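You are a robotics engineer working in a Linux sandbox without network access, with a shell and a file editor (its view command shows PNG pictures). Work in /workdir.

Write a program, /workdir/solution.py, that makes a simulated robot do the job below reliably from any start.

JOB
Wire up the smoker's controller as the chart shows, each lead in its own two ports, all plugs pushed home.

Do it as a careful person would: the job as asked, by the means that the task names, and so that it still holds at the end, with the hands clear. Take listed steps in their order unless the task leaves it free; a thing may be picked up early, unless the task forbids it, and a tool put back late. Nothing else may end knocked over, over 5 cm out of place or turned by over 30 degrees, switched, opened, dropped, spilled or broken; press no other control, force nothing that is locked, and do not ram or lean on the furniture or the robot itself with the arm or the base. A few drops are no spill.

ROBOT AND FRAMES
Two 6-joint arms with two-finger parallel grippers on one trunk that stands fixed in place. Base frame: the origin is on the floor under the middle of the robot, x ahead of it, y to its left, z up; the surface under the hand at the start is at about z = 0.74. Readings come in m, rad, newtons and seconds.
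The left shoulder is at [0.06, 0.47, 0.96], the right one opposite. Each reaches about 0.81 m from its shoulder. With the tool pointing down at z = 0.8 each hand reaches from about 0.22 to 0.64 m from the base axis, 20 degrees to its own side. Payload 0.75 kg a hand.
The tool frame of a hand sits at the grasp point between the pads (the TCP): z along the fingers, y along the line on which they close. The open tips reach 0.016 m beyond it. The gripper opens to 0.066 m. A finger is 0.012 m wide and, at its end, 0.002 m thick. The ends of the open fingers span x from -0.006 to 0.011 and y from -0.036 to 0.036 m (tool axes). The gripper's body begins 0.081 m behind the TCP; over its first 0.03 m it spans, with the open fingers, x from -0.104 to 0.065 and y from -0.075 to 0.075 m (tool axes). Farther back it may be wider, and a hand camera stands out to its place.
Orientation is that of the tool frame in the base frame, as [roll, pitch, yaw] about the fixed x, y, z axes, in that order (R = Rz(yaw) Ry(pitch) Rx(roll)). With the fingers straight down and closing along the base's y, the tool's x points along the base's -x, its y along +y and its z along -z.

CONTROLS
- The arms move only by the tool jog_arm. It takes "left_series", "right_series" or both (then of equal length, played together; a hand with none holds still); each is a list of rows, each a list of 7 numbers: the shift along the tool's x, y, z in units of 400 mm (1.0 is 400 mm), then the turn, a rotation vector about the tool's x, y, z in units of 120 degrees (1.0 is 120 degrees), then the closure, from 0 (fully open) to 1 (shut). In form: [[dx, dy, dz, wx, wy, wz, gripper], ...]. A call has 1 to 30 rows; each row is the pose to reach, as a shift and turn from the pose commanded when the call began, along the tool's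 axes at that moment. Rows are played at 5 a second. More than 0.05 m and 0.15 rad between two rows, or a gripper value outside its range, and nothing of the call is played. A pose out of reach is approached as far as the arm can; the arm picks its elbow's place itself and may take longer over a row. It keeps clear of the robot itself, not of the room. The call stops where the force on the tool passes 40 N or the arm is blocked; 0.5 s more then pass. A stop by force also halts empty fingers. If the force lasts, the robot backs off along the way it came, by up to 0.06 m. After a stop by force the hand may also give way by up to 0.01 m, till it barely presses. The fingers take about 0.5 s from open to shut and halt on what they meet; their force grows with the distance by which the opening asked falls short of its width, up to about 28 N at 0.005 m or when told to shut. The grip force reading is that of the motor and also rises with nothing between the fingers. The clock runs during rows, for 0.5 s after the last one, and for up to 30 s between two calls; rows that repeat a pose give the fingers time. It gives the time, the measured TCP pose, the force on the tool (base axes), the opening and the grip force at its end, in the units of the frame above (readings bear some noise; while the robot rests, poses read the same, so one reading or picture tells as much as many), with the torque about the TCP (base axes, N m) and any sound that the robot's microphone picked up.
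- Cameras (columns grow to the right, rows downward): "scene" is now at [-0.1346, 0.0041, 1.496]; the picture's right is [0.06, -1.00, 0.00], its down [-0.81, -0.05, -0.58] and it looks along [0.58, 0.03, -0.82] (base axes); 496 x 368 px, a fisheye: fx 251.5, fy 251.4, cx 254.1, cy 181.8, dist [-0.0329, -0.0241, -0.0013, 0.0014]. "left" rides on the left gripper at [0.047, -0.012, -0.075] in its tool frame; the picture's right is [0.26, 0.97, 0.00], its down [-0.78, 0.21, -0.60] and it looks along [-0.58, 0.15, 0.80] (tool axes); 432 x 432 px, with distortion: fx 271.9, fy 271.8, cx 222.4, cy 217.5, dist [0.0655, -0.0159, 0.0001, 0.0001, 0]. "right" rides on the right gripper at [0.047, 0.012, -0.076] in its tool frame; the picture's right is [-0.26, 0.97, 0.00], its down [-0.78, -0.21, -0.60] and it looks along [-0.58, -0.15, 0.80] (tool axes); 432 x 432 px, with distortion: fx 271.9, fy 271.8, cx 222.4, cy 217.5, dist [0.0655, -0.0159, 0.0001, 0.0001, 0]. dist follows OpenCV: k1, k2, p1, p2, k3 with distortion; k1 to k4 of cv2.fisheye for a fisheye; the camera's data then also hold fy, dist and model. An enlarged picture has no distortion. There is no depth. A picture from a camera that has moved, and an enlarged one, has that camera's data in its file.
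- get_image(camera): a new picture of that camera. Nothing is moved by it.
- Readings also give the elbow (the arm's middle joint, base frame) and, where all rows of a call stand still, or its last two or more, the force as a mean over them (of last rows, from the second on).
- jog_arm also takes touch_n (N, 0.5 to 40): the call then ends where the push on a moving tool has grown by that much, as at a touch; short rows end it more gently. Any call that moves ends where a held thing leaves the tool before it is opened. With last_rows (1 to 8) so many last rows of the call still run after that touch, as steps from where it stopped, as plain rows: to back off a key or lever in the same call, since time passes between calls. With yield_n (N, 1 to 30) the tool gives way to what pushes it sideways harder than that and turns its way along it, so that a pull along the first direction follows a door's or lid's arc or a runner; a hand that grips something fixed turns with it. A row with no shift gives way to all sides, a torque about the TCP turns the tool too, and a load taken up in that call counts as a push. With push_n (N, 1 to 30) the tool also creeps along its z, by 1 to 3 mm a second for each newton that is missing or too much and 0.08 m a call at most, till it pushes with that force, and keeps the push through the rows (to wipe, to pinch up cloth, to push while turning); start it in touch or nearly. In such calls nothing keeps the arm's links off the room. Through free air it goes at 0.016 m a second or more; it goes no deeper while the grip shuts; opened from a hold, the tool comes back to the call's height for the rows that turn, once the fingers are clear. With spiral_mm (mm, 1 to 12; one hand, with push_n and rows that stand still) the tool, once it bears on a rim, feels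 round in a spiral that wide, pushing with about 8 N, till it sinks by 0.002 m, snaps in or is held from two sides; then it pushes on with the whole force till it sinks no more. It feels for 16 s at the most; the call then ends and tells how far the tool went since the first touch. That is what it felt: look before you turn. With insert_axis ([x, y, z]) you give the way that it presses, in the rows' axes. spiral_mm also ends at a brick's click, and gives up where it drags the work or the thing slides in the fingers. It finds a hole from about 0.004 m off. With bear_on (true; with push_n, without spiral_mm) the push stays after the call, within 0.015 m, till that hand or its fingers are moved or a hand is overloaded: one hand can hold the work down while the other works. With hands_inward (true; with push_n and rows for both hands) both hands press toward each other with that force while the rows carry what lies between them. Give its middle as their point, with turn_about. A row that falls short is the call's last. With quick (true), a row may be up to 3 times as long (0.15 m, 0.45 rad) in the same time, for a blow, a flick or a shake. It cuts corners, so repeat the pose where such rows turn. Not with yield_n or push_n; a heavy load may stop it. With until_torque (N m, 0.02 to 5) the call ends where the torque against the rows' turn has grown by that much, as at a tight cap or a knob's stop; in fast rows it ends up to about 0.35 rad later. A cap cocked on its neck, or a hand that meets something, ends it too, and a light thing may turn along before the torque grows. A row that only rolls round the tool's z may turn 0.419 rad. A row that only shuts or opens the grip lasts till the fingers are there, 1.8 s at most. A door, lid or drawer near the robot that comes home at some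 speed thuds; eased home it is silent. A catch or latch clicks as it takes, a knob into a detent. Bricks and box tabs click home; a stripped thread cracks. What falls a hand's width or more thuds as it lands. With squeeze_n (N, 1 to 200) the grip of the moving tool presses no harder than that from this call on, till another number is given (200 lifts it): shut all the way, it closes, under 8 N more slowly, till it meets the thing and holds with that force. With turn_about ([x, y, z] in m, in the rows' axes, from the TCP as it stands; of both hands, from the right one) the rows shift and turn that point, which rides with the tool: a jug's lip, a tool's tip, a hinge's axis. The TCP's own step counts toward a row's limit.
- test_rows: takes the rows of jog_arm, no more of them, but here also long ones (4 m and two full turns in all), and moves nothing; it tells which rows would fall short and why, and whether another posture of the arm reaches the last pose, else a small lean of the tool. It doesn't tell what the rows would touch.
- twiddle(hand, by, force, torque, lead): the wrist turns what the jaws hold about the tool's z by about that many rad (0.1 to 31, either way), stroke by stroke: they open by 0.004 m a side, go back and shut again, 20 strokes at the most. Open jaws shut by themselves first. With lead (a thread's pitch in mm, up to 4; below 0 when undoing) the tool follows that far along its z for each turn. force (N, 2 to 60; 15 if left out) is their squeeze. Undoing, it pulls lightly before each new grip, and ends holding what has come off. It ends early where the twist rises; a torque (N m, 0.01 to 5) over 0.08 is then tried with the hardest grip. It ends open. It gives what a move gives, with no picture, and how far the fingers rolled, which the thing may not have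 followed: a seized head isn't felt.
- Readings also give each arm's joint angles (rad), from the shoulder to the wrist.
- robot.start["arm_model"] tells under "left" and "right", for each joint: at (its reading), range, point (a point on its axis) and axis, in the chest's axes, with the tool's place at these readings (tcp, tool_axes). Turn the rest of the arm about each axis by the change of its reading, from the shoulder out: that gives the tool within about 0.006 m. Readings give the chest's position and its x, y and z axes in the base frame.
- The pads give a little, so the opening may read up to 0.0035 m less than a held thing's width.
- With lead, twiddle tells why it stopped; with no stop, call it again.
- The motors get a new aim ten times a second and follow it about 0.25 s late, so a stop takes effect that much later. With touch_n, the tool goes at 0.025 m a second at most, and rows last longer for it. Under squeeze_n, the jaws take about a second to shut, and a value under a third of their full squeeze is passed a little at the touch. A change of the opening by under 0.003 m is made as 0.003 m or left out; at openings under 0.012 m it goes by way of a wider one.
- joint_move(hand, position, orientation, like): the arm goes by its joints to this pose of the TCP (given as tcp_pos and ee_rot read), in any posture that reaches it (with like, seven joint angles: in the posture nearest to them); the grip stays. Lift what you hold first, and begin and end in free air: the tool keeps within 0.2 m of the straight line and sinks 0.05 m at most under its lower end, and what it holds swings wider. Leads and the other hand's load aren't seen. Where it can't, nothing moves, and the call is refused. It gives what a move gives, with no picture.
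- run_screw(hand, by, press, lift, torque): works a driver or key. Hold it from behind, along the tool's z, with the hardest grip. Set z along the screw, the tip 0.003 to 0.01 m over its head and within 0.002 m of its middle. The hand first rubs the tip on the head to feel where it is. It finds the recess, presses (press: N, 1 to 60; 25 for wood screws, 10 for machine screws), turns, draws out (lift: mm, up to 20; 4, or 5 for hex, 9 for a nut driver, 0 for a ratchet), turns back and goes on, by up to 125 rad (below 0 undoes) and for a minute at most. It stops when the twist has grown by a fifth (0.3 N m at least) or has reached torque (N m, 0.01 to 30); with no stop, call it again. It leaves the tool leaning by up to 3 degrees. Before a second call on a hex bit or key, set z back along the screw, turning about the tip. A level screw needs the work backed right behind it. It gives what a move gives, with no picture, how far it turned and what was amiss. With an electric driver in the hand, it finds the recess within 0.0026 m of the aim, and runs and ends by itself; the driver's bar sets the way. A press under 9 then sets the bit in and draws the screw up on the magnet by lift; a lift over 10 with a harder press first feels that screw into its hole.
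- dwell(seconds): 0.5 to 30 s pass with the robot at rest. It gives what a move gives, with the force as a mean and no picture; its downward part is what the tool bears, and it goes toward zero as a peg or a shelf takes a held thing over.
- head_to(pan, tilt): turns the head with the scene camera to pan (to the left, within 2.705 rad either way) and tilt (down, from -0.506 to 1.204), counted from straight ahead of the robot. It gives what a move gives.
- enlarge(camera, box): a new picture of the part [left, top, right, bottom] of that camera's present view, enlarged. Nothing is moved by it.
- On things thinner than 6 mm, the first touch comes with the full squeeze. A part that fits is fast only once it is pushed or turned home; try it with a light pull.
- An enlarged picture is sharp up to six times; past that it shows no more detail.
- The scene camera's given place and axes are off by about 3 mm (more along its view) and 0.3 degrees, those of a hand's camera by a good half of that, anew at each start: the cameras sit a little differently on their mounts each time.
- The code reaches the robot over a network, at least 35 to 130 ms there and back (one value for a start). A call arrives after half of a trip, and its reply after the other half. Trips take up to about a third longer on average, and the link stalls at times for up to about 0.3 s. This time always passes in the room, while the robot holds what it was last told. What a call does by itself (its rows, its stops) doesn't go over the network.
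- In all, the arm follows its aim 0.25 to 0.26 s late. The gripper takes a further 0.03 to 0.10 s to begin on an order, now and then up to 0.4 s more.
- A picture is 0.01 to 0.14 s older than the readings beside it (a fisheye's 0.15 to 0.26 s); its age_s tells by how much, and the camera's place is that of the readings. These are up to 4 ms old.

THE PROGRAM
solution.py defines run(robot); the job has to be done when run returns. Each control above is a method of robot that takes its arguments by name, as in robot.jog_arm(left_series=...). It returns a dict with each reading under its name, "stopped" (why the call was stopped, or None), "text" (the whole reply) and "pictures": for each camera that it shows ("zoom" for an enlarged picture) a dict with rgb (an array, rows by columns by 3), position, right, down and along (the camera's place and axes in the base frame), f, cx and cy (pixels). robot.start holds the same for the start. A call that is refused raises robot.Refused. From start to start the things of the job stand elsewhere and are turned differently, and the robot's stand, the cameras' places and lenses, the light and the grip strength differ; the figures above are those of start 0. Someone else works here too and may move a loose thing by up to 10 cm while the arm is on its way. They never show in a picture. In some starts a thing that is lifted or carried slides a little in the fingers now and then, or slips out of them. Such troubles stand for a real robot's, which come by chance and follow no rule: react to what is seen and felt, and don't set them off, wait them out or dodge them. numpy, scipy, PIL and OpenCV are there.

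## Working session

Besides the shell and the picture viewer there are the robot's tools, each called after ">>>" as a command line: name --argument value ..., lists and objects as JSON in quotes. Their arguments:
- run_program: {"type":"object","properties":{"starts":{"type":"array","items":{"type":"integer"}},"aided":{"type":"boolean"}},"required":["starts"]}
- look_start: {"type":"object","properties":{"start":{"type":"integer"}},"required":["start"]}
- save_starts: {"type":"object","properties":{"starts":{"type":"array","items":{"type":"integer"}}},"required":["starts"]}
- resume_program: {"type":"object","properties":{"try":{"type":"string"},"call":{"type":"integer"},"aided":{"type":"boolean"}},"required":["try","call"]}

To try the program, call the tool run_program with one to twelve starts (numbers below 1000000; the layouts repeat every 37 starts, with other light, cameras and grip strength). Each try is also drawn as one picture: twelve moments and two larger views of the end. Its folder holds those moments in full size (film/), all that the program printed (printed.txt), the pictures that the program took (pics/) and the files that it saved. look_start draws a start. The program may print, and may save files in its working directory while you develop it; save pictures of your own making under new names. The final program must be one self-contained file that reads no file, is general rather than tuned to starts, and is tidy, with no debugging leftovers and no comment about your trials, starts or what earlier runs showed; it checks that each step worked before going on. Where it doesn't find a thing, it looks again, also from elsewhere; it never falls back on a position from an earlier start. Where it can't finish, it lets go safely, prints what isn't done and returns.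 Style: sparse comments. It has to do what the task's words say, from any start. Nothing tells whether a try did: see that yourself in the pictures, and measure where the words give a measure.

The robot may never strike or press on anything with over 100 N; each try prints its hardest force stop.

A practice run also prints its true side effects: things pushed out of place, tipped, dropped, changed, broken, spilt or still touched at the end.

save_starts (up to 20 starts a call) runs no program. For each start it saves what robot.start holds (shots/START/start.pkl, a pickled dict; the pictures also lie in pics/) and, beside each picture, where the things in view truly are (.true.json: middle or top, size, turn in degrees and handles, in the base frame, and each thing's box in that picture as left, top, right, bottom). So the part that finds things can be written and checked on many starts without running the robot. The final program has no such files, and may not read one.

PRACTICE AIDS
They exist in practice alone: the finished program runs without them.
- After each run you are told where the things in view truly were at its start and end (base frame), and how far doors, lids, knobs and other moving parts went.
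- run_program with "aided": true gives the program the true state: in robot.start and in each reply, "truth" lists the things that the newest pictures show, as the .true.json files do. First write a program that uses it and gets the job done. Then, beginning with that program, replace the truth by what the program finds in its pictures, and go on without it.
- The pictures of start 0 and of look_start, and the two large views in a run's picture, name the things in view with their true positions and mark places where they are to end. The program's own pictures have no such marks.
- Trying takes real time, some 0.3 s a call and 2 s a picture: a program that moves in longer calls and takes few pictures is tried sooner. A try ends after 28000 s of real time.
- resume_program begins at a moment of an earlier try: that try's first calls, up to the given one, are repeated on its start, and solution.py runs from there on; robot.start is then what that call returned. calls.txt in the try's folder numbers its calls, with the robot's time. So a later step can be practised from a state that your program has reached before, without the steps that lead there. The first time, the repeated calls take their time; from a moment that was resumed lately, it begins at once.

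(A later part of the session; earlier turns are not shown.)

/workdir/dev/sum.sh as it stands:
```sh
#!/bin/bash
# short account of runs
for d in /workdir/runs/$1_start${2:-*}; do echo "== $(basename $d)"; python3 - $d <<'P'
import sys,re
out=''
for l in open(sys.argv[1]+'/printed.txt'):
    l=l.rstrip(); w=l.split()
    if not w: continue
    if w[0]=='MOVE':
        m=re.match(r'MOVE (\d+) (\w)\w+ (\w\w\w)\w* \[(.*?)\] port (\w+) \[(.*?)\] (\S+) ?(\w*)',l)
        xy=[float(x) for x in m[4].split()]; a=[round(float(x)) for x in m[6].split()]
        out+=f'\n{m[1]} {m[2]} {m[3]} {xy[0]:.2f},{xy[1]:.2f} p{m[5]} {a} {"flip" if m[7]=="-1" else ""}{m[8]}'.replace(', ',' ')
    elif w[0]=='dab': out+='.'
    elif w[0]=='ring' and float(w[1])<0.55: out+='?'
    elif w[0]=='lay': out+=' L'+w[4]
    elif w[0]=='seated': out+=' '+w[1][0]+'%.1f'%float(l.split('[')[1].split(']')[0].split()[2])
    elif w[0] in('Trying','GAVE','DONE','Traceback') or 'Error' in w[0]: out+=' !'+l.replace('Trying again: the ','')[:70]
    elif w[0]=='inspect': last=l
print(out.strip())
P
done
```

>>> run_program --starts '[37,38,39,40,41,42,43,44,45,46,47,48]'

```text
start 37: the program ran to its end; ended at 735 s after 546 calls; force stops 0; side effects: none; picture: runs/022_start37/film.png
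truly, at the start (base frame, m): red lead middle [0.466, 0.259, 0.748]; red plug middle [0.433, 0.097, 0.747], turned 165.0 degrees; orange lead middle [0.439, -0.231, 0.743]; orange plug middle [0.442, -0.065, 0.747], turned 9.0 degrees; orange plug middle [0.436, -0.396, 0.747], turned 2.0 degrees; purple lead middle [0.316, 0.189, 0.743]; purple plug middle [0.335, 0.354, 0.747], turned 3.0 degrees; purple plug middle [0.296, 0.025, 0.747], turned -4.0 degrees; yellow lead middle [0.413, 0.101, 0.743]; yellow plug middle [0.432, 0.268, 0.747], turned 3.0 degrees; yellow plug middle [0.395, -0.066, 0.747], turned -3.0 degrees; green lead middle [0.316, -0.326, 0.745]; green plug middle [0.294, -0.158, 0.747], turned 5.0 degrees; green plug middle [0.33, -0.495, 0.747], turned -177.0 degrees; blue lead middle [0.321, -0.226, 0.75]; blue plug middle [0.327, -0.059, 0.747], turned -4.0 degrees
truly, at the end (base frame, m): red lead middle [0.512, 0.152, 0.837]; red plug middle [0.516, 0.014, 0.815], turned 20.0 degrees; orange lead middle [0.517, 0.144, 0.882]; orange plug middle [0.503, 0.195, 0.797], turned 27.0 degrees; purple lead middle [0.5, 0.051, 0.833]; purple plug middle [0.504, 0.12, 0.798], turned -149.0 degrees; yellow lead middle [0.531, -0.118, 0.881]; yellow plug middle [0.516, -0.022, 0.812], turned -12.0 degrees; yellow plug middle [0.503, -0.2, 0.795], turned 136.0 degrees; green lead middle [0.542, -0.207, 0.879]; green plug middle [0.516, -0.127, 0.812], turned -3.0 degrees; green plug middle [0.503, -0.275, 0.795], turned 165.0 degrees; blue lead middle [0.509, -0.222, 0.852]; blue plug middle [0.503, -0.349, 0.798], turned -22.0 degrees
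7
 dab [ 0. -1.] [ 0.0844 -0.0515 -1.2927]
  push 7 [-1.2 0.8 6.7] [ 0.9 -0.8 11.2] 
  push 11 [-2.5 0.8 0.4] [ 7.8 3.9 14.7] snap
 stands 0.8562 [-0.8851 0.1462 0.0393]
 seated True [-0.8851 0.1462 0.0393] [ 0.0153 0.0037 -0.9999]
MARK 543 t 734
inspect 0:0.62/1.6 1:0.83/0.1 2:0.67/0.6 7:0.66/0.3 6:0.77/-0.4 9:0.79/-0.1 11:0.83/0.3 10:0.72/-0.5 8:0.86/0.0 4:0.81/-0.4 5:0.78/0.3 3:0.81/-0.7
DONE

start 38: the program ran to its end; ended at 768 s after 551 calls; force stops 0; side effects: none; picture: runs/022_start38/film.png
truly, at the start (base frame, m): red lead middle [0.454, 0.293, 0.743]; red plug middle [0.472, 0.459, 0.747], turned 1.0 degrees; red plug middle [0.466, 0.128, 0.747], turned 2.0 degrees; orange lead middle [0.412, -0.256, 0.743]; orange plug middle [0.441, -0.094, 0.747], turned 1.0 degrees; orange plug middle [0.377, -0.418, 0.747], turned -2.0 degrees; purple lead middle [0.333, 0.245, 0.743]; purple plug middle [0.314, 0.081, 0.747], turned -3.0 degrees; yellow lead middle [0.369, 0.175, 0.743]; yellow plug middle [0.409, 0.339, 0.747], turned -4.0 degrees; yellow plug middle [0.328, 0.013, 0.747], turned -11.0 degrees; green lead middle [0.3, -0.257, 0.743]; green plug middle [0.315, -0.425, 0.747], turned 12.0 degrees; blue lead middle [0.419, -0.226, 0.744]; blue plug middle [0.373, -0.067, 0.747], turned -164.0 degrees; blue plug middle [0.46, -0.388, 0.747], turned 12.0 degrees
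truly, at the end (base frame, m): red lead middle [0.508, 0.15, 0.841]; red plug middle [0.516, 0.013, 0.814], turned 38.0 degrees; orange lead middle [0.52, 0.144, 0.882]; orange plug middle [0.503, 0.195, 0.797], turned -5.0 degrees; purple lead middle [0.493, 0.05, 0.843]; purple plug middle [0.504, 0.12, 0.797], turned -144.0 degrees; yellow lead middle [0.537, -0.112, 0.852]; yellow plug middle [0.503, -0.2, 0.795], turned 168.0 degrees; yellow plug middle [0.516, -0.023, 0.812], turned 152.0 degrees; green lead middle [0.507, -0.225, 0.824]; green plug middle [0.516, -0.128, 0.812], turned 136.0 degrees; green plug middle [0.503, -0.275, 0.795], turned 146.0 degrees; blue lead middle [0.512, -0.224, 0.848]; blue plug middle [0.503, -0.349, 0.798], turned -28.0 degrees
7 [0.5 0.3 7.2] [ 4.6 -4.8 8.4] 
  push 11 [0.6 0.5 3.5] [ 2.2 0.9 15.6] 
  push 15 [ 0.1373 0.7575 -0.7468] [-6.3 12.1 24.9] snap
 stands 0.6813 [-0.6415 0.2322 -0.2206]
 seated True [-0.6415 0.2322 -0.2206] [ 0.001 0.001 -1.  ]
MARK 548 t 767
inspect 1:0.86/-0.4 0:0.68/0.6 2:0.66/0.4 11:0.82/-0.1 10:0.81/-0.7 8:0.87/-0.2 6:0.66/0.6 7:0.66/0.1 9:0.80/-0.8 4:0.67/-0.7 5:0.79/0.2 3:0.79/-0.2
DONE

start 39: the program ran to its end; ended at 606 s after 458 calls; force stops 0; side effects: wc orange lead a is still touched; picture: runs/022_start39/film.png
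truly, at the start (base frame, m): red lead middle [0.355, 0.235, 0.743]; red plug middle [0.355, 0.401, 0.747], turned 4.0 degrees; red plug middle [0.355, 0.069, 0.747], turned 6.0 degrees; orange lead middle [0.458, -0.281, 0.744]; orange plug middle [0.411, -0.122, 0.748], turned -150.0 degrees; purple lead middle [0.414, 0.349, 0.743]; purple plug middle [0.401, 0.515, 0.747], turned 14.0 degrees; purple plug middle [0.426, 0.184, 0.747], turned 8.0 degrees; yellow lead middle [0.456, 0.254, 0.743]; yellow plug middle [0.449, 0.422, 0.747], turned 0.0 degrees; yellow plug middle [0.437, 0.086, 0.747], turned 0.0 degrees; green lead middle [0.299, -0.166, 0.743]; green plug middle [0.314, -0.334, 0.747], turned 13.0 degrees; blue lead middle [0.405, -0.213, 0.743]; blue plug middle [0.449, -0.053, 0.747], turned -11.0 degrees; blue plug middle [0.359, -0.373, 0.747], turned -3.0 degrees
truly, at the end (base frame, m): red lead middle [0.509, 0.202, 0.839]; red plug middle [0.516, 0.064, 0.815], turned 19.0 degrees; orange lead middle [0.227, -0.036, 0.676]; orange plug middle [0.307, -0.099, 0.749], turned -162.0 degrees; purple lead middle [0.504, 0.102, 0.835]; purple plug middle [0.515, -0.007, 0.815], turned -36.0 degrees; yellow lead middle [0.518, -0.078, 0.882]; yellow plug middle [0.503, -0.15, 0.795], turned 169.0 degrees; green lead middle [0.499, -0.178, 0.838]; blue lead middle [0.506, -0.181, 0.841]; blue plug middle [0.516, -0.044, 0.815], turned 155.0 degrees; wiring chart middle [0.745, 0.0, 0.873], turned -93.0 degrees
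 the right arm finds no free way.
GAVE UP the right hand does not get clear
Leaving another way: the right arm finds no free way.
Leaving another way: the right arm finds no free way.
Leaving another way: the right arm finds no free way.
Leaving another way: the right arm finds no free way.
Not done: the orange plug is not home in its box.
Not done: the orange plug is not home in the controller.

start 40: the program ran to its end; ended at 675 s after 519 calls; force stops 0; side effects: none; picture: runs/022_start40/film.png
truly, at the start (base frame, m): red lead middle [0.352, 0.2, 0.743]; red plug middle [0.345, 0.366, 0.747], turned 6.0 degrees; red plug middle [0.358, 0.034, 0.747], turned 9.0 degrees; orange lead middle [0.429, -0.185, 0.743]; orange plug middle [0.449, -0.02, 0.748], turned -177.0 degrees; orange plug middle [0.409, -0.349, 0.747], turned -6.0 degrees; purple lead middle [0.425, 0.069, 0.743]; purple plug middle [0.396, 0.232, 0.747], turned -170.0 degrees; purple plug middle [0.459, -0.093, 0.747], turned 17.0 degrees; yellow lead middle [0.445, 0.229, 0.743]; yellow plug middle [0.456, 0.061, 0.747], turned 7.0 degrees; green lead middle [0.28, -0.237, 0.743]; green plug middle [0.296, -0.405, 0.747], turned 13.0 degrees; blue lead middle [0.374, -0.307, 0.743]; blue plug middle [0.322, -0.149, 0.747], turned 20.0 degrees; blue plug middle [0.424, -0.465, 0.747], turned 173.0 degrees
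truly, at the end (base frame, m): red lead middle [0.513, 0.151, 0.837]; red plug middle [0.516, 0.014, 0.815], turned 18.0 degrees; orange lead middle [0.507, 0.143, 0.883]; orange plug middle [0.503, 0.195, 0.797], turned 27.0 degrees; purple lead middle [0.504, 0.049, 0.835]; purple plug middle [0.504, 0.12, 0.798], turned 26.0 degrees; purple plug middle [0.516, -0.057, 0.814], turned 59.0 degrees; yellow lead middle [0.519, -0.117, 0.886]; yellow plug middle [0.503, -0.2, 0.795], turned 137.0 degrees; green lead middle [0.508, -0.224, 0.824]; green plug middle [0.516, -0.128, 0.812], turned 131.0 degrees; green plug middle [0.503, -0.275, 0.795], turned 135.0 degrees; blue lead middle [0.511, -0.224, 0.85]; blue plug middle [0.502, -0.349, 0.798], turned -16.0 degrees
ab [0. 0.] [-0.1523 0.0516 -1.5407]
  push 7 [-1.4 -0.1 6.1] [2.7 3. 9.8] 
  push 11 [-2.9 -0.3 -0.7] [ 2.5 -1. 16.9] snap
 stands 0.7875 [-1.5704 -0.0454 -0.1097]
 seated True [-1.5704 -0.0454 -0.1097] [ 0.0138 0.0075 -0.9999]
MARK 516 t 674
inspect 0:0.68/0.4 1:0.84/-0.6 2:0.68/0.4 11:0.83/-0.4 10:0.83/-1.2 7:0.71/0.2 6:0.62/-0.5 9:0.79/-1.1 8:0.87/-0.5 4:0.67/-1.3 5:0.82/-0.1 3:0.80/-0.6
DONE

start 41: the program ran to its end; ended at 732 s after 557 calls; force stops 0; side effects: none; picture: runs/022_start41/film.png
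truly, at the start (base frame, m): red lead middle [0.429, 0.305, 0.749]; red plug middle [0.391, 0.467, 0.747], turned -164.0 degrees; red plug middle [0.465, 0.142, 0.747], turned 10.0 degrees; orange lead middle [0.449, -0.272, 0.743]; orange plug middle [0.393, -0.116, 0.748], turned -149.0 degrees; orange plug middle [0.505, -0.427, 0.747], turned 21.0 degrees; purple lead middle [0.324, 0.233, 0.743]; purple plug middle [0.304, 0.397, 0.747], turned 6.0 degrees; purple plug middle [0.38, 0.082, 0.747], turned 31.0 degrees; yellow lead middle [0.379, 0.24, 0.744]; yellow plug middle [0.44, 0.397, 0.747], turned -20.0 degrees; yellow plug middle [0.302, 0.09, 0.748], turned 162.0 degrees; green lead middle [0.397, -0.174, 0.743]; green plug middle [0.4, -0.006, 0.747], turned 4.0 degrees; green plug middle [0.393, -0.342, 0.747], turned 6.0 degrees; blue lead middle [0.3, -0.229, 0.743]
truly, at the end (base frame, m): red lead middle [0.51, 0.202, 0.838]; red plug middle [0.516, 0.064, 0.815], turned -150.0 degrees; orange lead middle [0.547, 0.183, 0.869]; purple lead middle [0.501, 0.098, 0.831]; purple plug middle [0.516, -0.007, 0.814], turned 72.0 degrees; yellow lead middle [0.536, -0.06, 0.85]; yellow plug middle [0.503, -0.15, 0.795], turned 171.0 degrees; yellow plug middle [0.516, 0.027, 0.812], turned 152.0 degrees; green lead middle [0.507, -0.166, 0.83]; green plug middle [0.516, -0.078, 0.812], turned 173.0 degrees; green plug middle [0.503, -0.225, 0.795], turned 134.0 degrees; blue lead middle [0.511, -0.181, 0.835]; blue plug middle [0.503, -0.298, 0.798], turned 157.0 degrees
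 [ 0.1493 -0.6977 -1.2028]
  push 7 [-0.1 -0.6 4.8] [ 5.4 -2.9 9.5] 
  push 11 [-1.9014 -0.7334 -1.1373] [ 2.  1.5 15.8] snap
 stands 0.8938 [-1.3557 -0.4108 -0.0111]
 seated True [-1.3557 -0.4108 -0.0111] [ 0.0054 -0.0004 -1.  ]
MARK 554 t 730
inspect 0:0.80/0.5 2:0.59/0.0 1:0.84/-0.7 10:0.69/0.4 7:0.61/0.4 11:0.80/-0.2 8:0.86/-0.4 9:0.80/-0.9 6:0.71/-0.2 5:0.64/0.9 4:0.66/-0.2 3:0.80/-0.5
DONE

start 42: the program ran to its end; ended at 679 s after 499 calls; force stops 0; side effects: none; picture: runs/022_start42/film.png
truly, at the start (base frame, m): red lead middle [0.361, 0.234, 0.743]; red plug middle [0.342, 0.399, 0.747], turned 11.0 degrees; red plug middle [0.38, 0.07, 0.747], turned 13.0 degrees; orange lead middle [0.456, -0.303, 0.743]; orange plug middle [0.43, -0.137, 0.747], turned 16.0 degrees; purple lead middle [0.279, 0.161, 0.743]; purple plug middle [0.288, 0.327, 0.747], turned 7.0 degrees; yellow lead middle [0.429, 0.132, 0.743]; yellow plug middle [0.398, 0.297, 0.747], turned 21.0 degrees; yellow plug middle [0.461, -0.033, 0.747], turned 14.0 degrees; green lead middle [0.273, -0.311, 0.743]; green plug middle [0.286, -0.479, 0.747], turned 12.0 degrees; blue lead middle [0.374, -0.176, 0.743]; blue plug middle [0.408, -0.014, 0.747], turned -10.0 degrees; blue plug middle [0.338, -0.338, 0.747], turned 143.0 degrees
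truly, at the end (base frame, m): red lead middle [0.514, 0.151, 0.837]; red plug middle [0.516, 0.014, 0.815], turned 27.0 degrees; orange lead middle [0.56, 0.117, 0.844]; purple lead middle [0.506, 0.046, 0.832]; yellow lead middle [0.497, -0.114, 0.842]; yellow plug middle [0.516, -0.023, 0.812], turned -31.0 degrees; yellow plug middle [0.503, -0.2, 0.795], turned -164.0 degrees; green lead middle [0.498, -0.181, 0.873]; green plug middle [0.516, -0.128, 0.812], turned 40.0 degrees; green plug middle [0.503, -0.275, 0.795], turned -135.0 degrees; blue lead middle [0.506, -0.232, 0.837]; blue plug middle [0.516, -0.095, 0.815], turned 146.0 degrees; blue plug middle [0.503, -0.348, 0.798], turned 159.0 degrees
] 0.0133
 dab [0. 0.] [ 0.6024 1.0532 -0.7914]
  push 7 [-1.5 0.1 6.6] [5.9 3.9 7.8] 
  push 11 [-2.6 0.1 -0.2] [ 3.5 0.6 13.4] snap
 stands 0.8562 [-0.9026 0.0516 0.12 ]
 seated True [-0.9026 0.0516 0.12 ] [ 0.0137 0.0055 -0.9999]
MARK 496 t 678
inspect 0:0.67/0.5 1:0.83/0.6 2:0.68/0.3 11:0.83/-0.2 10:0.56/0.2 7:0.70/0.4 6:0.68/-0.3 9:0.83/-0.6 8:0.87/-0.3 4:0.82/0.1 5:0.74/0.7 3:0.81/-0.4
DONE

start 43: the program ran to its end; ended at 867 s after 649 calls; force stops 0; side effects: none; picture: runs/022_start43/film.png
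truly, at the start (base frame, m): red lead middle [0.291, 0.158, 0.743]; red plug middle [0.297, -0.007, 0.747], turned 10.0 degrees; orange lead middle [0.374, -0.225, 0.743]; orange plug middle [0.403, -0.062, 0.747], turned 0.0 degrees; orange plug middle [0.345, -0.388, 0.747], turned -7.0 degrees; purple lead middle [0.324, 0.248, 0.743]; purple plug middle [0.264, 0.403, 0.747], turned 31.0 degrees; purple plug middle [0.384, 0.094, 0.747], turned 25.0 degrees; yellow lead middle [0.36, 0.084, 0.743]; yellow plug middle [0.371, 0.252, 0.747], turned 1.0 degrees; yellow plug middle [0.352, -0.083, 0.747], turned -1.0 degrees; green lead middle [0.231, -0.198, 0.743]; green plug middle [0.242, -0.366, 0.747], turned 11.0 degrees; blue lead middle [0.278, -0.304, 0.743]; blue plug middle [0.292, -0.139, 0.747], turned -3.0 degrees; blue plug middle [0.262, -0.469, 0.747], turned 159.0 degrees
truly, at the end (base frame, m): red lead middle [0.458, 0.094, 0.835]; red plug middle [0.453, 0.219, 0.797], turned 123.0 degrees; orange lead middle [0.438, 0.087, 0.808]; orange plug middle [0.466, -0.002, 0.814], turned 7.0 degrees; purple lead middle [0.454, 0.003, 0.841]; purple plug middle [0.465, -0.107, 0.815], turned 25.0 degrees; yellow lead middle [0.485, -0.165, 0.878]; yellow plug middle [0.466, -0.073, 0.812], turned -26.0 degrees; yellow plug middle [0.453, -0.25, 0.795], turned 172.0 degrees; green lead middle [0.455, -0.271, 0.83]; green plug middle [0.466, -0.178, 0.812], turned 152.0 degrees; green plug middle [0.453, -0.325, 0.795], turned 145.0 degrees; blue lead middle [0.461, -0.273, 0.848]; blue plug middle [0.453, -0.399, 0.798], turned -12.0 degrees
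 -0.7 8.6] [7.7 4.9 8.5] 
  push 11 [ 0.4 -1.  3. ] [ 1.5 0.3 18.5] 
  push 15 [ 0.3668 -0.9502 -1.3483] [ 6.3 3.2 22. ] snap
 stands 0.6937 [ 1.006 -0.5725 -0.3056]
 seated True [ 1.006 -0.5725 -0.3056] [-0.0022 0.0159 -0.9999]
MARK 646 t 865
inspect 1:0.52/1.4 0:0.81/-0.1 2:0.47/-0.0 10:0.72/0.1 6:0.69/-0.1 7:0.78/-0.0 9:0.81/-0.5 8:0.86/-0.2 11:0.82/-0.2 5:0.78/1.2 3:0.82/-0.3 4:0.62/0.1
DONE

start 44: the program ran to its end; ended at 770 s after 539 calls; force stops 0; side effects: none; picture: runs/022_start44/film.png
truly, at the start (base frame, m): red lead middle [0.375, 0.204, 0.743]; red plug middle [0.368, 0.37, 0.747], turned 6.0 degrees; red plug middle [0.38, 0.039, 0.747], turned 9.0 degrees; orange lead middle [0.386, -0.323, 0.743]; orange plug middle [0.358, -0.156, 0.747], turned 13.0 degrees; orange plug middle [0.42, -0.486, 0.747], turned -174.0 degrees; purple lead middle [0.26, 0.216, 0.743]; purple plug middle [0.259, 0.382, 0.747], turned 10.0 degrees; yellow lead middle [0.309, 0.129, 0.743]; yellow plug middle [0.329, 0.296, 0.747], turned 3.0 degrees; blue lead middle [0.26, -0.201, 0.743]; wiring chart middle [0.749, -0.131, 0.873], turned -84.0 degrees
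truly, at the end (base frame, m): red lead middle [0.465, 0.101, 0.836]; red plug middle [0.466, -0.036, 0.815], turned 36.0 degrees; orange lead middle [0.5, 0.083, 0.868]; orange plug middle [0.466, -0.003, 0.814], turned 18.0 degrees; purple lead middle [0.468, -0.014, 0.851]; yellow lead middle [0.486, -0.156, 0.844]; yellow plug middle [0.466, -0.073, 0.812], turned 162.0 degrees; green lead middle [0.351, -0.139, 0.743]; green plug middle [0.34, -0.304, 0.748], turned -3.0 degrees; blue lead middle [0.458, -0.281, 0.839]; wiring chart middle [0.749, -0.131, 0.873], turned -84.0 degrees
y: the right arm finds no free way.
GAVE UP the right hand does not get clear
Leaving another way: the right arm finds no free way.
Leaving another way: the right arm finds no free way.
Leaving another way: the right arm finds no free way.
Leaving another way: the right arm finds no free way.
Not done: the green plug is not home in its box.
Not done: the green plug is not home in the controller.

start 45: the program ran to its end; ended at 738 s after 537 calls; force stops 0; side effects: none; picture: runs/022_start45/film.png
truly, at the start (base frame, m): red lead middle [0.348, 0.24, 0.744]; red plug middle [0.31, 0.402, 0.747], turned -179.0 degrees; red plug middle [0.411, 0.086, 0.747], turned 23.0 degrees; orange lead middle [0.358, -0.118, 0.743]; orange plug middle [0.313, 0.041, 0.747], turned 25.0 degrees; orange plug middle [0.402, -0.278, 0.747], turned 19.0 degrees; purple lead middle [0.242, 0.256, 0.743]; purple plug middle [0.226, 0.421, 0.747], turned 16.0 degrees; purple plug middle [0.259, 0.092, 0.747], turned 9.0 degrees; yellow lead middle [0.365, 0.225, 0.743]; yellow plug middle [0.379, 0.391, 0.747], turned 1.0 degrees; yellow plug middle [0.352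, 0.059, 0.747], turned 1.0 degrees; green lead middle [0.242, -0.173, 0.743]; green plug middle [0.269, -0.008, 0.747], turned -6.0 degrees; green plug middle [0.214, -0.339, 0.747], turned -2.0 degrees; blue lead middle [0.348, -0.294, 0.743]
truly, at the end (base frame, m): red lead middle [0.456, 0.201, 0.84]; red plug middle [0.466, 0.063, 0.815], turned 26.0 degrees; orange lead middle [0.492, 0.164, 0.825]; orange plug middle [0.466, 0.097, 0.814], turned 31.0 degrees; purple lead middle [0.445, 0.097, 0.834]; purple plug middle [0.454, 0.17, 0.798], turned -130.0 degrees; yellow lead middle [0.49, -0.059, 0.858]; yellow plug middle [0.453, -0.15, 0.795], turned 120.0 degrees; yellow plug middle [0.466, 0.027, 0.812], turned 164.0 degrees; green lead middle [0.45, -0.177, 0.846]; green plug middle [0.453, -0.225, 0.795], turned -33.0 degrees; green plug middle [0.466, -0.078, 0.812], turned -166.0 degrees; blue lead middle [0.455, -0.175, 0.849]; blue plug middle [0.453, -0.299, 0.797], turned -28.0 degrees
.] [-0.2298 0.3037 -1.1778]
  push 7 [-0.2 -0.5 4.9] [ 0.9 4.1 11.2] 
  push 11 [-0.3236 -0.3699 -0.7238] [ 3.1 0.3 14.1] snap
 stands 0.6875 [-0.543 -0.0996 0.0059]
 seated True [-0.543 -0.0996 0.0059] [-0.0158 -0.0065 -0.9999]
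MARK 534 t 737
inspect 1:0.83/0.1 0:0.78/0.9 2:0.65/0.9 11:0.81/-0.1 10:0.76/-0.8 6:0.84/-0.3 7:0.64/-0.3 8:0.87/-0.1 9:0.84/-1.1 4:0.71/-0.1 5:0.82/0.8 3:0.87/-0.5
DONE

start 46: the program ran to its end; ended at 884 s after 700 calls; force stops 0; side effects: none; picture: runs/022_start46/film.png
truly, at the start (base frame, m): red lead middle [0.354, 0.153, 0.743]; red plug middle [0.373, 0.318, 0.747], turned -3.0 degrees; red plug middle [0.334, -0.011, 0.747], turned 0.0 degrees; orange lead middle [0.448, -0.258, 0.744]; orange plug middle [0.466, -0.092, 0.747], turned 0.0 degrees; purple lead middle [0.304, 0.211, 0.743]; purple plug middle [0.336, 0.373, 0.747], turned -1.0 degrees; purple plug middle [0.272, 0.048, 0.747], turned -8.0 degrees; yellow lead middle [0.42, 0.231, 0.743]; yellow plug middle [0.427, 0.399, 0.747], turned 8.0 degrees; yellow plug middle [0.413, 0.063, 0.747], turned 1.0 degrees; green lead middle [0.298, -0.262, 0.743]; green plug middle [0.292, -0.094, 0.747], turned 6.0 degrees; green plug middle [0.302, -0.43, 0.747], turned 9.0 degrees; blue lead middle [0.444, -0.344, 0.743]; blue plug middle [0.459, -0.179, 0.747], turned -3.0 degrees
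truly, at the end (base frame, m): red lead middle [0.514, 0.15, 0.837]; red plug middle [0.503, 0.268, 0.798], turned -173.0 degrees; orange lead middle [0.527, 0.142, 0.882]; orange plug middle [0.503, 0.195, 0.797], turned 42.0 degrees; purple lead middle [0.51, 0.052, 0.831]; yellow lead middle [0.531, -0.117, 0.881]; yellow plug middle [0.503, -0.2, 0.795], turned 169.0 degrees; green lead middle [0.496, -0.229, 0.839]; green plug middle [0.503, -0.275, 0.795], turned -45.0 degrees; green plug middle [0.516, -0.128, 0.812], turned 151.0 degrees; blue lead middle [0.504, -0.231, 0.843]; blue plug middle [0.503, -0.348, 0.798], turned 166.0 degrees
[1.5 0.1 6. ] [ 7.7 -5.5 8.6] 
  push 11 [1.1 0.3 4.2] [ 2.6 0. 19.2] 
  push 15 [-0.2783 0.3815 -0.8627] [ 2.6 -1. 21.8] snap
 stands 0.8625 [-1.2014 0.0272 0.3417]
 seated True [-1.2014 0.0272 0.3417] [-0.0068 -0.0077 -0.9999]
MARK 697 t 882
inspect 0:0.69/0.3 2:0.67/-0.1 1:0.84/-0.0 11:0.82/-0.0 7:0.85/0.8 9:0.85/-0.4 8:0.86/-0.4 10:0.82/-0.7 6:0.76/-0.1 4:0.72/0.3 3:0.79/-0.2 5:0.68/0.9
DONE

start 47: the program ran to its end; ended at 797 s after 587 calls; force stops 0; side effects: none; picture: runs/022_start47/film.png
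truly, at the start (base frame, m): red lead middle [0.415, 0.211, 0.743]; red plug middle [0.459, 0.371, 0.747], turned -9.0 degrees; red plug middle [0.37, 0.052, 0.747], turned -12.0 degrees; orange lead middle [0.412, -0.271, 0.743]; orange plug middle [0.423, -0.106, 0.747], turned 6.0 degrees; orange plug middle [0.401, -0.436, 0.747], turned -1.0 degrees; purple lead middle [0.332, 0.19, 0.743]; purple plug middle [0.378, 0.349, 0.747], turned -5.0 degrees; purple plug middle [0.287, 0.031, 0.747], turned -12.0 degrees; yellow lead middle [0.365, 0.15, 0.75]; yellow plug middle [0.333, 0.315, 0.747], turned -179.0 degrees; yellow plug middle [0.391, -0.016, 0.747], turned 11.0 degrees; green lead middle [0.296, -0.309, 0.744]; green plug middle [0.31, -0.148, 0.747], turned 4.0 degrees; green plug middle [0.27, -0.471, 0.747], turned 178.0 degrees; blue lead middle [0.325, -0.204, 0.744]
truly, at the end (base frame, m): red lead middle [0.508, 0.151, 0.84]; red plug middle [0.516, 0.013, 0.815], turned 33.0 degrees; orange lead middle [0.514, 0.145, 0.882]; orange plug middle [0.504, 0.195, 0.797], turned 21.0 degrees; purple lead middle [0.517, 0.029, 0.853]; purple plug middle [0.503, 0.12, 0.797], turned 135.0 degrees; yellow lead middle [0.502, -0.125, 0.878]; yellow plug middle [0.503, -0.2, 0.795], turned -153.0 degrees; green lead middle [0.519, -0.19, 0.833]; green plug middle [0.516, -0.128, 0.812], turned -82.0 degrees; green plug middle [0.503, -0.275, 0.795], turned 177.0 degrees; blue lead middle [0.503, -0.23, 0.84]; blue plug middle [0.515, -0.094, 0.815], turned 154.0 degrees; blue plug middle [0.503, -0.347, 0.798], turned 151.0 degrees
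b [0. 0.] [-0.314  1.3984 -1.2265]
  push 7 [-0.3 0.4 4.9] [6.9 5.5 9.8] 
  push 11 [-0.9518 0.0021 -1.1246] [ 2.8 -3.1 11.7] snap
 stands 0.7 [ 0.5358 -0.5536 -0.0442]
 seated True [ 0.5358 -0.5536 -0.0442] [ 0.0004 0.0677 -0.9977]
MARK 584 t 796
inspect 1:0.84/0.5 0:0.68/0.8 2:0.77/-0.1 6:0.64/0.2 7:0.86/0.0 9:0.73/-0.3 8:0.87/-0.4 11:0.74/0.2 10:0.72/-0.8 3:0.82/0.4 4:0.80/0.3 5:0.65/1.2
DONE

start 48: the program ran to its end; ended at 769 s after 533 calls; force stops 0; side effects: none; picture: runs/022_start48/film.png
truly, at the start (base frame, m): red lead middle [0.422, 0.119, 0.744]; red plug middle [0.417, 0.284, 0.747], turned 2.0 degrees; red plug middle [0.426, -0.047, 0.748], turned -163.0 degrees; orange lead middle [0.492, -0.284, 0.743]; orange plug middle [0.419, -0.431, 0.747], turned 129.0 degrees; purple lead middle [0.337, 0.138, 0.743]; purple plug middle [0.326, 0.303, 0.747], turned 14.0 degrees; purple plug middle [0.348, -0.028, 0.747], turned 7.0 degrees; yellow lead middle [0.443, 0.027, 0.743]; yellow plug middle [0.39, -0.132, 0.747], turned -14.0 degrees; green lead middle [0.337, -0.313, 0.743]; green plug middle [0.324, -0.146, 0.747], turned 8.0 degrees; green plug middle [0.348, -0.481, 0.747], turned 11.0 degrees; blue lead middle [0.5, -0.383, 0.745]; blue plug middle [0.48, -0.22, 0.748], turned 3.0 degrees
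truly, at the end (base frame, m): red lead middle [0.563, 0.051, 0.838]; red plug middle [0.566, -0.087, 0.815], turned 0.0 degrees; orange lead middle [0.544, 0.041, 0.858]; orange plug middle [0.566, -0.053, 0.814], turned -79.0 degrees; purple lead middle [0.579, -0.068, 0.883]; purple plug middle [0.567, -0.158, 0.814], turned -172.0 degrees; yellow lead middle [0.573, -0.2, 0.873]; yellow plug middle [0.566, -0.123, 0.812], turned -31.0 degrees; yellow plug middle [0.553, -0.3, 0.795], turned -128.0 degrees; green lead middle [0.564, -0.325, 0.848]; green plug middle [0.566, -0.228, 0.812], turned 115.0 degrees; green plug middle [0.553, -0.375, 0.795], turned 134.0 degrees; blue lead middle [0.556, -0.324, 0.847]; blue plug middle [0.553, -0.45, 0.797], turned 1.0 degrees
.8 6.6] [ 6.1 -5.9 9.9] 
  push 11 [-0.1 -0.2 4. ] [ 0.  2.6 18.2] 
  push 15 [-0.5405 0.1336 -0.5038] [ 9.8 -13.8 17.4] snap
 stands 0.6062 [-0.4591 0.1332 -0.3078]
 seated True [-0.4591 0.1332 -0.3078] [-0.0027 0.0071 -1.  ]
MARK 530 t 768
inspect 0:0.75/0.7 2:0.83/0.4 1:0.72/-0.1 7:0.86/-0.2 11:0.82/-0.4 10:0.76/-1.6 8:0.79/-0.7 9:0.84/-0.1 6:0.86/-0.6 4:0.77/-0.2 5:0.78/-0.7 3:0.79/-0.9
DONE
```

```bash
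cd /workdir; dev/sum.sh 022
```

```text
== 022_start37
63 l red 0.52,0.42 p0 [32 -15 10 -50]  L0.17... T0.3
114 l red 0.38,0.41 p7 [32 0 -10 0] .. T-0.3
153 r ora 0.44,-0.40 p6 [32 0 20 -40]  L0.17. T0.4
188 l ora 0.37,0.23 p1 [24 -15 0 0] . T0.5
221 l pur 0.30,0.02 p2 [40 0 30 -30]  L0.17... T-0.3
267 l pur 0.30,0.23 p9 [40 0 -30 0] . T-0.2
302 r gre 0.30,-0.16 p11 [40 0 -10 50]  L0.17.. T-0.6
342 r gre 0.44,-0.36 p4 [32 30 0 0] ... T0.2
391 r blu 0.34,-0.06 p5 [40 0 -20 40]  L0.17. T0.3
427 r blu 0.36,-0.55 p10 [40 0 0 0] . T-0.4
463 l yel 0.43,0.27 p8 [40 -15 -20 40]  L0.17. T-0.2
500 r yel 0.38,-0.22 p3 [32 30 0 0] ... T0.0 !DONE
== 022_start38
63 r gre 0.31,-0.43 p4 [40 0 -40 20]  L0.17. T0.2
98 r gre 0.40,-0.35 p11 [24 -15 0 0] . T0.0
141 r blu 0.37,-0.07 p5 [40 0 -20 40]  L0.17. T-0.2
179 r blu 0.28,-0.41 p10 [40 0 0 0] . T-0.7
218 l yel 0.33,0.01 p8 [40 0 -20 40]  L0.17. T-0.4
259 r yel 0.45,-0.15 pNone [-20 15 0 0] 
281 r yel 0.31,-0.11 p3 [32 0 0 0] . T0.6
316 r ora 0.38,-0.43 p6 [40 0 20 -40]  L0.13.. T-0.3
362 l ora 0.33,0.17 p1 [24 0 0 0] . T0.4
399 l red 0.47,0.46 p0 [32 -15 50 -10]  L0.17. T-0.1
437 l red 0.33,0.27 p7 [40 0 0 0] . T-0.4
472 l pur 0.31,0.07 p2 [40 0 30 -30]  L0.17. T-0.3
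509 l pur 0.36,0.30 p9 [24 -15 -20 0] .. T-0.2 !DONE
== 022_start39
63 r gre 0.28,0.00 p4 [40 0 -40 20]  L0.17. T-0.7
98 r gre 0.31,-0.37 p11 [32 0 0 0] . T-0.4
132 l red 0.36,0.41 p0 [40 0 30 -30]  L0.17. T0.7
169 l red 0.43,0.42 p7 [24 15 0 0] . T0.2
203 l pur 0.40,0.53 p2 [40 0 40 -20]  L0.17. T-0.3
238 l pur 0.33,0.25 p9 [40 -15 -10 0] . T0.1
274 r blu 0.36,-0.37 p5 [40 0 -20 40]  L0.17. T-0.7
316 r blu 0.36,-0.35 p10 [40 -15 0 0] . T0.0
351 l yel 0.46,0.43 p8 [32 0 -20 40]  L0.17. T-0.1
396 r yel 0.39,-0.15 p3 [24 30 0 0] . T-0.2
433 r ora 0.35,-0.17 pNone [20 0 0 0]  !GAVE UP the right hand does not get clear
== 022_start40
63 r gre 0.29,-0.41 p4 [40 0 -40 20]  L0.17.. T-0.6
103 r gre 0.38,-0.36 p11 [32 -15 0 0] . T-0.4
141 r blu 0.32,-0.15 p5 [40 0 -20 40]  L0.17. T-0.7
182 r blu 0.28,-0.41 p10 [40 0 0 0] . T-0.4
216 l red 0.34,0.36 p0 [40 0 20 -40]  L0.17. T0.3
253 l red 0.42,0.37 p7 [32 15 -10 0] . T-0.4
289 r ora 0.41,-0.35 p6 [40 15 20 -30]  L0.17. T0.2
327 l ora 0.30,0.17 p1 [32 0 0 0] .. T0.4
372 l pur 0.40,0.23 p2 [32 0 20 -40]  L0.17. T0.3
414 l pur 0.41,0.24 p9 [24 15 -30 0] . T-0.1
450 l yel 0.44,0.40 p8 [32 0 -20 40]  L0.17. T-0.3
487 r yel 0.36,-0.20 p3 [24 15 0 0] . T-0.1 !DONE
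== 022_start41
63 r blu 0.28,-0.40 p5 [40 0 -20 40]  L0.17. T0.1
97 r blu 0.41,-0.36 p10 [24 0 0 0] . T0.1
131 l red 0.39,0.47 p0 [40 0 10 -50]  L0.17. T0.7
170 l red 0.45,0.44 p7 [32 15 0 0] . T-0.4
205 r gre 0.39,-0.34 p4 [40 0 -40 20]  L0.17. T-0.8
241 r gre 0.31,-0.35 p11 [32 0 0 0] . T-0.3
277 l yel 0.31,0.10 p8 [40 0 -20 30]  L0.17. T-0.5
317 r yel 0.43,-0.06 pNone [0 0 0 0] flip
342 r yel 0.31,-0.05 p3 [32 -15 0 0] ..... T-0.0
407 l pur 0.30,0.40 p2 [40 0 40 -20]  L0.17. T-0.2
442 l pur 0.33,0.28 p9 [24 0 -10 0] . T0.1
478 r ora 0.37,-0.15 p6 [32 -15 30 -30]  L0.17. T0.2
522 l ora 0.39,0.27 p1 [24 0 10 0] ???. T-0.0 !DONE
== 022_start42
63 r gre 0.29,-0.48 p4 [40 0 50 -10]  L0.17. T-0.0
98 r gre 0.25,-0.25 p11 [40 0 0 0] . T-0.2
132 r blu 0.34,-0.34 p5 [40 0 -20 40]  L0.17. T-0.0
169 r blu 0.35,-0.36 p10 [32 0 0 0] . T0.5
204 l red 0.34,0.40 p0 [40 0 20 -40]  L0.17. T0.6
240 l red 0.37,0.39 p7 [32 0 -10 0] . T0.3
277 r ora 0.43,-0.13 p6 [32 -15 20 -40]  L0.17. T-0.3
316 l ora 0.36,0.20 p1 [24 -15 0 0] . T0.4
351 l pur 0.29,0.33 p2 [40 0 30 -30]  L0.17. T-0.6
389 l pur 0.33,0.24 p9 [24 0 -30 0] . T-0.2
426 l yel 0.26,0.26 p8 [40 0 -20 40]  L0.17. T-0.3
467 r yel 0.34,-0.15 p3 [24 15 0 0] . T0.1 !DONE
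== 022_start43
63 r blu 0.29,-0.14 p5 [40 0 -20 40]  L0.17. T0.4
98 r blu 0.30,-0.60 p10 [40 0 0 0] . T-0.4
132 r ora 0.34,-0.39 p1 [32 0 40 -10]  L0.17. T0.4
168 l ora 0.45,0.15 p1 [40 0 50 -10] UNPLUG L0.17.. T0.2
214 r blu 0.45,-0.40 p5 [40 -20 -20 0] UNPLUG... T0.5
264 l ora 0.24,0.04 p6 [40 0 0 0] . T-0.5
299 l red 0.29,-0.01 p0 [40 0 -50 10]  L0.17. T0.2
339 l red 0.24,0.17 p7 [40 0 -10 0] . T-0.2
373 l pur 0.26,0.41 p2 [40 0 20 -40]  L0.17?. T0.6
410 l pur 0.39,0.15 pNone [0 0 0 0] 
435 l pur 0.28,0.21 p9 [24 0 -40 0] . T-0.3
472 l yel 0.37,0.26 p8 [32 0 -20 40]  L0.17. T-0.1
508 r yel 0.31,-0.25 p3 [32 30 0 0] ..... T0.0
570 r gre 0.24,-0.36 p4 [40 -45 -40 20]  L0.17.. T-0.5
609 r gre 0.26,-0.45 p11 [32 0 0 0] .. T-0.3 !DONE
== 022_start44
63 r blu 0.30,-0.36 p5 [40 0 -20 40]  L0.17. T0.6
103 r blu 0.28,-0.43 p10 [40 -15 0 0] . T-0.6
137 l red 0.37,0.37 p0 [40 0 10 -50]  L0.17. T0.1
174 l red 0.29,0.34 p7 [32 0 -10 0] .. T-0.7
214 l yel 0.29,-0.03 p8 [40 0 -20 30]  L0.17. T-0.4
255 r yel 0.39,-0.18 pNone [0 0 0 0] 
279 r yel 0.28,-0.19 p3 [32 15 0 0] .. T-0.1
320 r ora 0.36,-0.16 p6 [32 0 10 -50]  L0.17. T-0.1
357 l ora 0.38,0.13 pNone [0 0 0 0] 
382 l ora 0.30,0.15 p1 [24 -15 0 0] . T0.2
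418 l pur 0.26,0.05 p2 [40 -15 -20 40]  L0.17. T0.8
455 r pur 0.33,-0.10 pNone [0 0 0 0] 
477 r pur 0.28,-0.07 p9 [24 0 0 0] . T-0.2
515 r gre 0.24,-0.52 pNone [40 15 0 0] flip !GAVE UP the right hand does not get clear
== 022_start45
63 r gre 0.27,-0.01 p4 [40 15 -40 20]  L0.17. T-0.6
98 r gre 0.26,-0.34 p11 [32 0 0 0] . T-0.3
133 r blu 0.31,-0.13 p5 [40 0 -20 40]  L0.17. T-0.2
168 r blu 0.26,-0.40 p10 [40 0 0 0] . T-0.7
202 r ora 0.31,0.04 p6 [40 0 40 -30]  L0.17. T-0.4
239 l ora 0.37,0.20 pNone [0 -15 0 0] 
260 l ora 0.27,-0.01 p1 [32 0 0 0] . T0.3
295 l red 0.31,0.41 p0 [40 0 20 -40]  L0.17. T0.3
331 l red 0.35,0.45 p7 [40 15 0 0] . T-0.4
367 l yel 0.35,0.06 p8 [32 0 -20 40]  L0.17. T-0.2
407 r yel 0.38,-0.07 pNone [0 0 0 0] flip
430 r yel 0.30,-0.12 p3 [32 30 0 0] .. T0.7
469 l pur 0.26,0.09 p2 [40 -30 40 -20]  L0.17. T-0.3
507 l pur 0.24,0.21 p9 [40 0 0 0] . T0.0 !DONE
== 022_start46
63 r gre 0.29,-0.10 p4 [40 0 -40 20]  L0.17. T-0.3
96 r gre 0.28,-0.36 p11 [40 0 0 0] .............. !green plug does not enter its port.
237 r gre 0.29,-0.36 p11 [32 15 0 0] ..... T-0.3
303 l red 0.33,-0.01 p0 [40 0 -10 40]  L0.17.. T0.5
342 l red 0.38,0.18 p7 [32 15 -10 0] . T-0.1
379 l pur 0.33,0.37 p2 [40 0 30 -30]  L0.17. T-0.5
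415 l pur 0.41,0.20 pNone [0 0 0 0] 
437 l pur 0.31,0.12 p9 [32 0 -30 0] . T-0.4
474 l yel 0.42,0.40 p8 [40 0 -20 40]  L0.17. T-0.4
514 r yel 0.36,-0.20 p3 [32 30 0 0] . T0.5
552 r blu 0.42,-0.51 p5 [40 15 -20 40]  L0.17. T-0.0
591 r blu 0.34,-0.41 p10 [32 -15 0 0] . T0.5
627 r ora 0.45,-0.45 p6 [24 0 20 -40]  L0.17. T0.2
664 l ora 0.32,0.20 p1 [24 0 0 0] . T0.3 !DONE
== 022_start47
63 r ora 0.40,-0.44 p6 [40 0 30 -30]  L0.17. T-0.4
98 l ora 0.36,0.19 p1 [24 0 0 0]  !fingers did not shut on the orange plug alone.
117 l ora 0.35,0.18 p1 [24 0 0 0] . T0.3
150 l red 0.46,0.38 p0 [32 0 20 -40]  L0.17. T0.3
184 l red 0.30,0.34 p7 [32 0 -10 0] . T-0.3
218 l pur 0.29,0.03 p2 [32 0 -50 10]  L0.17. T0.1
256 l pur 0.37,0.07 pNone [0 0 0 0] 
278 l pur 0.27,0.12 p9 [40 0 -30 0] . T-0.6
312 l yel 0.36,0.27 p8 [40 0 -10 50]  L0.09. T-0.4
347 r yel 0.43,-0.16 pNone [0 0 0 0] 
368 r yel 0.31,0.01 p3 [40 0 0 0] ...... T0.7
434 r gre 0.27,-0.47 p4 [40 -15 -10 50]  L0.17... T0.1
483 r gre 0.40,-0.36 p11 [32 15 0 0] . T-0.1
517 r blu 0.32,-0.46 p5 [32 0 -20 40]  L0.17. T0.1
555 r blu 0.43,-0.43 p10 [40 -15 0 0] . T-0.0 !DONE
== 022_start48
60 l red 0.41,0.29 p0 [40 0 20 -40]  L0.17. T0.4
94 l red 0.47,0.31 p7 [32 0 -40 0] . T-0.4
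132 r gre 0.35,-0.48 p4 [40 0 -40 20]  L0.17. T-0.4
169 r gre 0.43,-0.45 p11 [32 -30 0 0] . T-0.4
205 r blu 0.48,-0.21 p5 [32 -15 -20 40]  L0.17. T0.2
245 r blu 0.37,-0.61 p10 [40 0 0 0] . T0.1
281 r yel 0.39,-0.12 p3 [32 15 50 -10]  L0.17.. T-0.0
323 r yel 0.33,-0.25 p8 [40 0 0 0] . T-0.2
361 l pur 0.32,0.31 p2 [40 0 -20 40]  L0.17. T0.2
397 r pur 0.35,-0.01 p9 [40 -15 0 0] . T0.4
433 r ora 0.40,-0.40 pNone [0 0 0 0] 
458 l ora 0.36,-0.06 p1 [40 0 20 -40]  L0.17.. T0.4
501 l ora 0.44,0.24 p6 [32 15 -30 0] . T-0.3 !DONE
```

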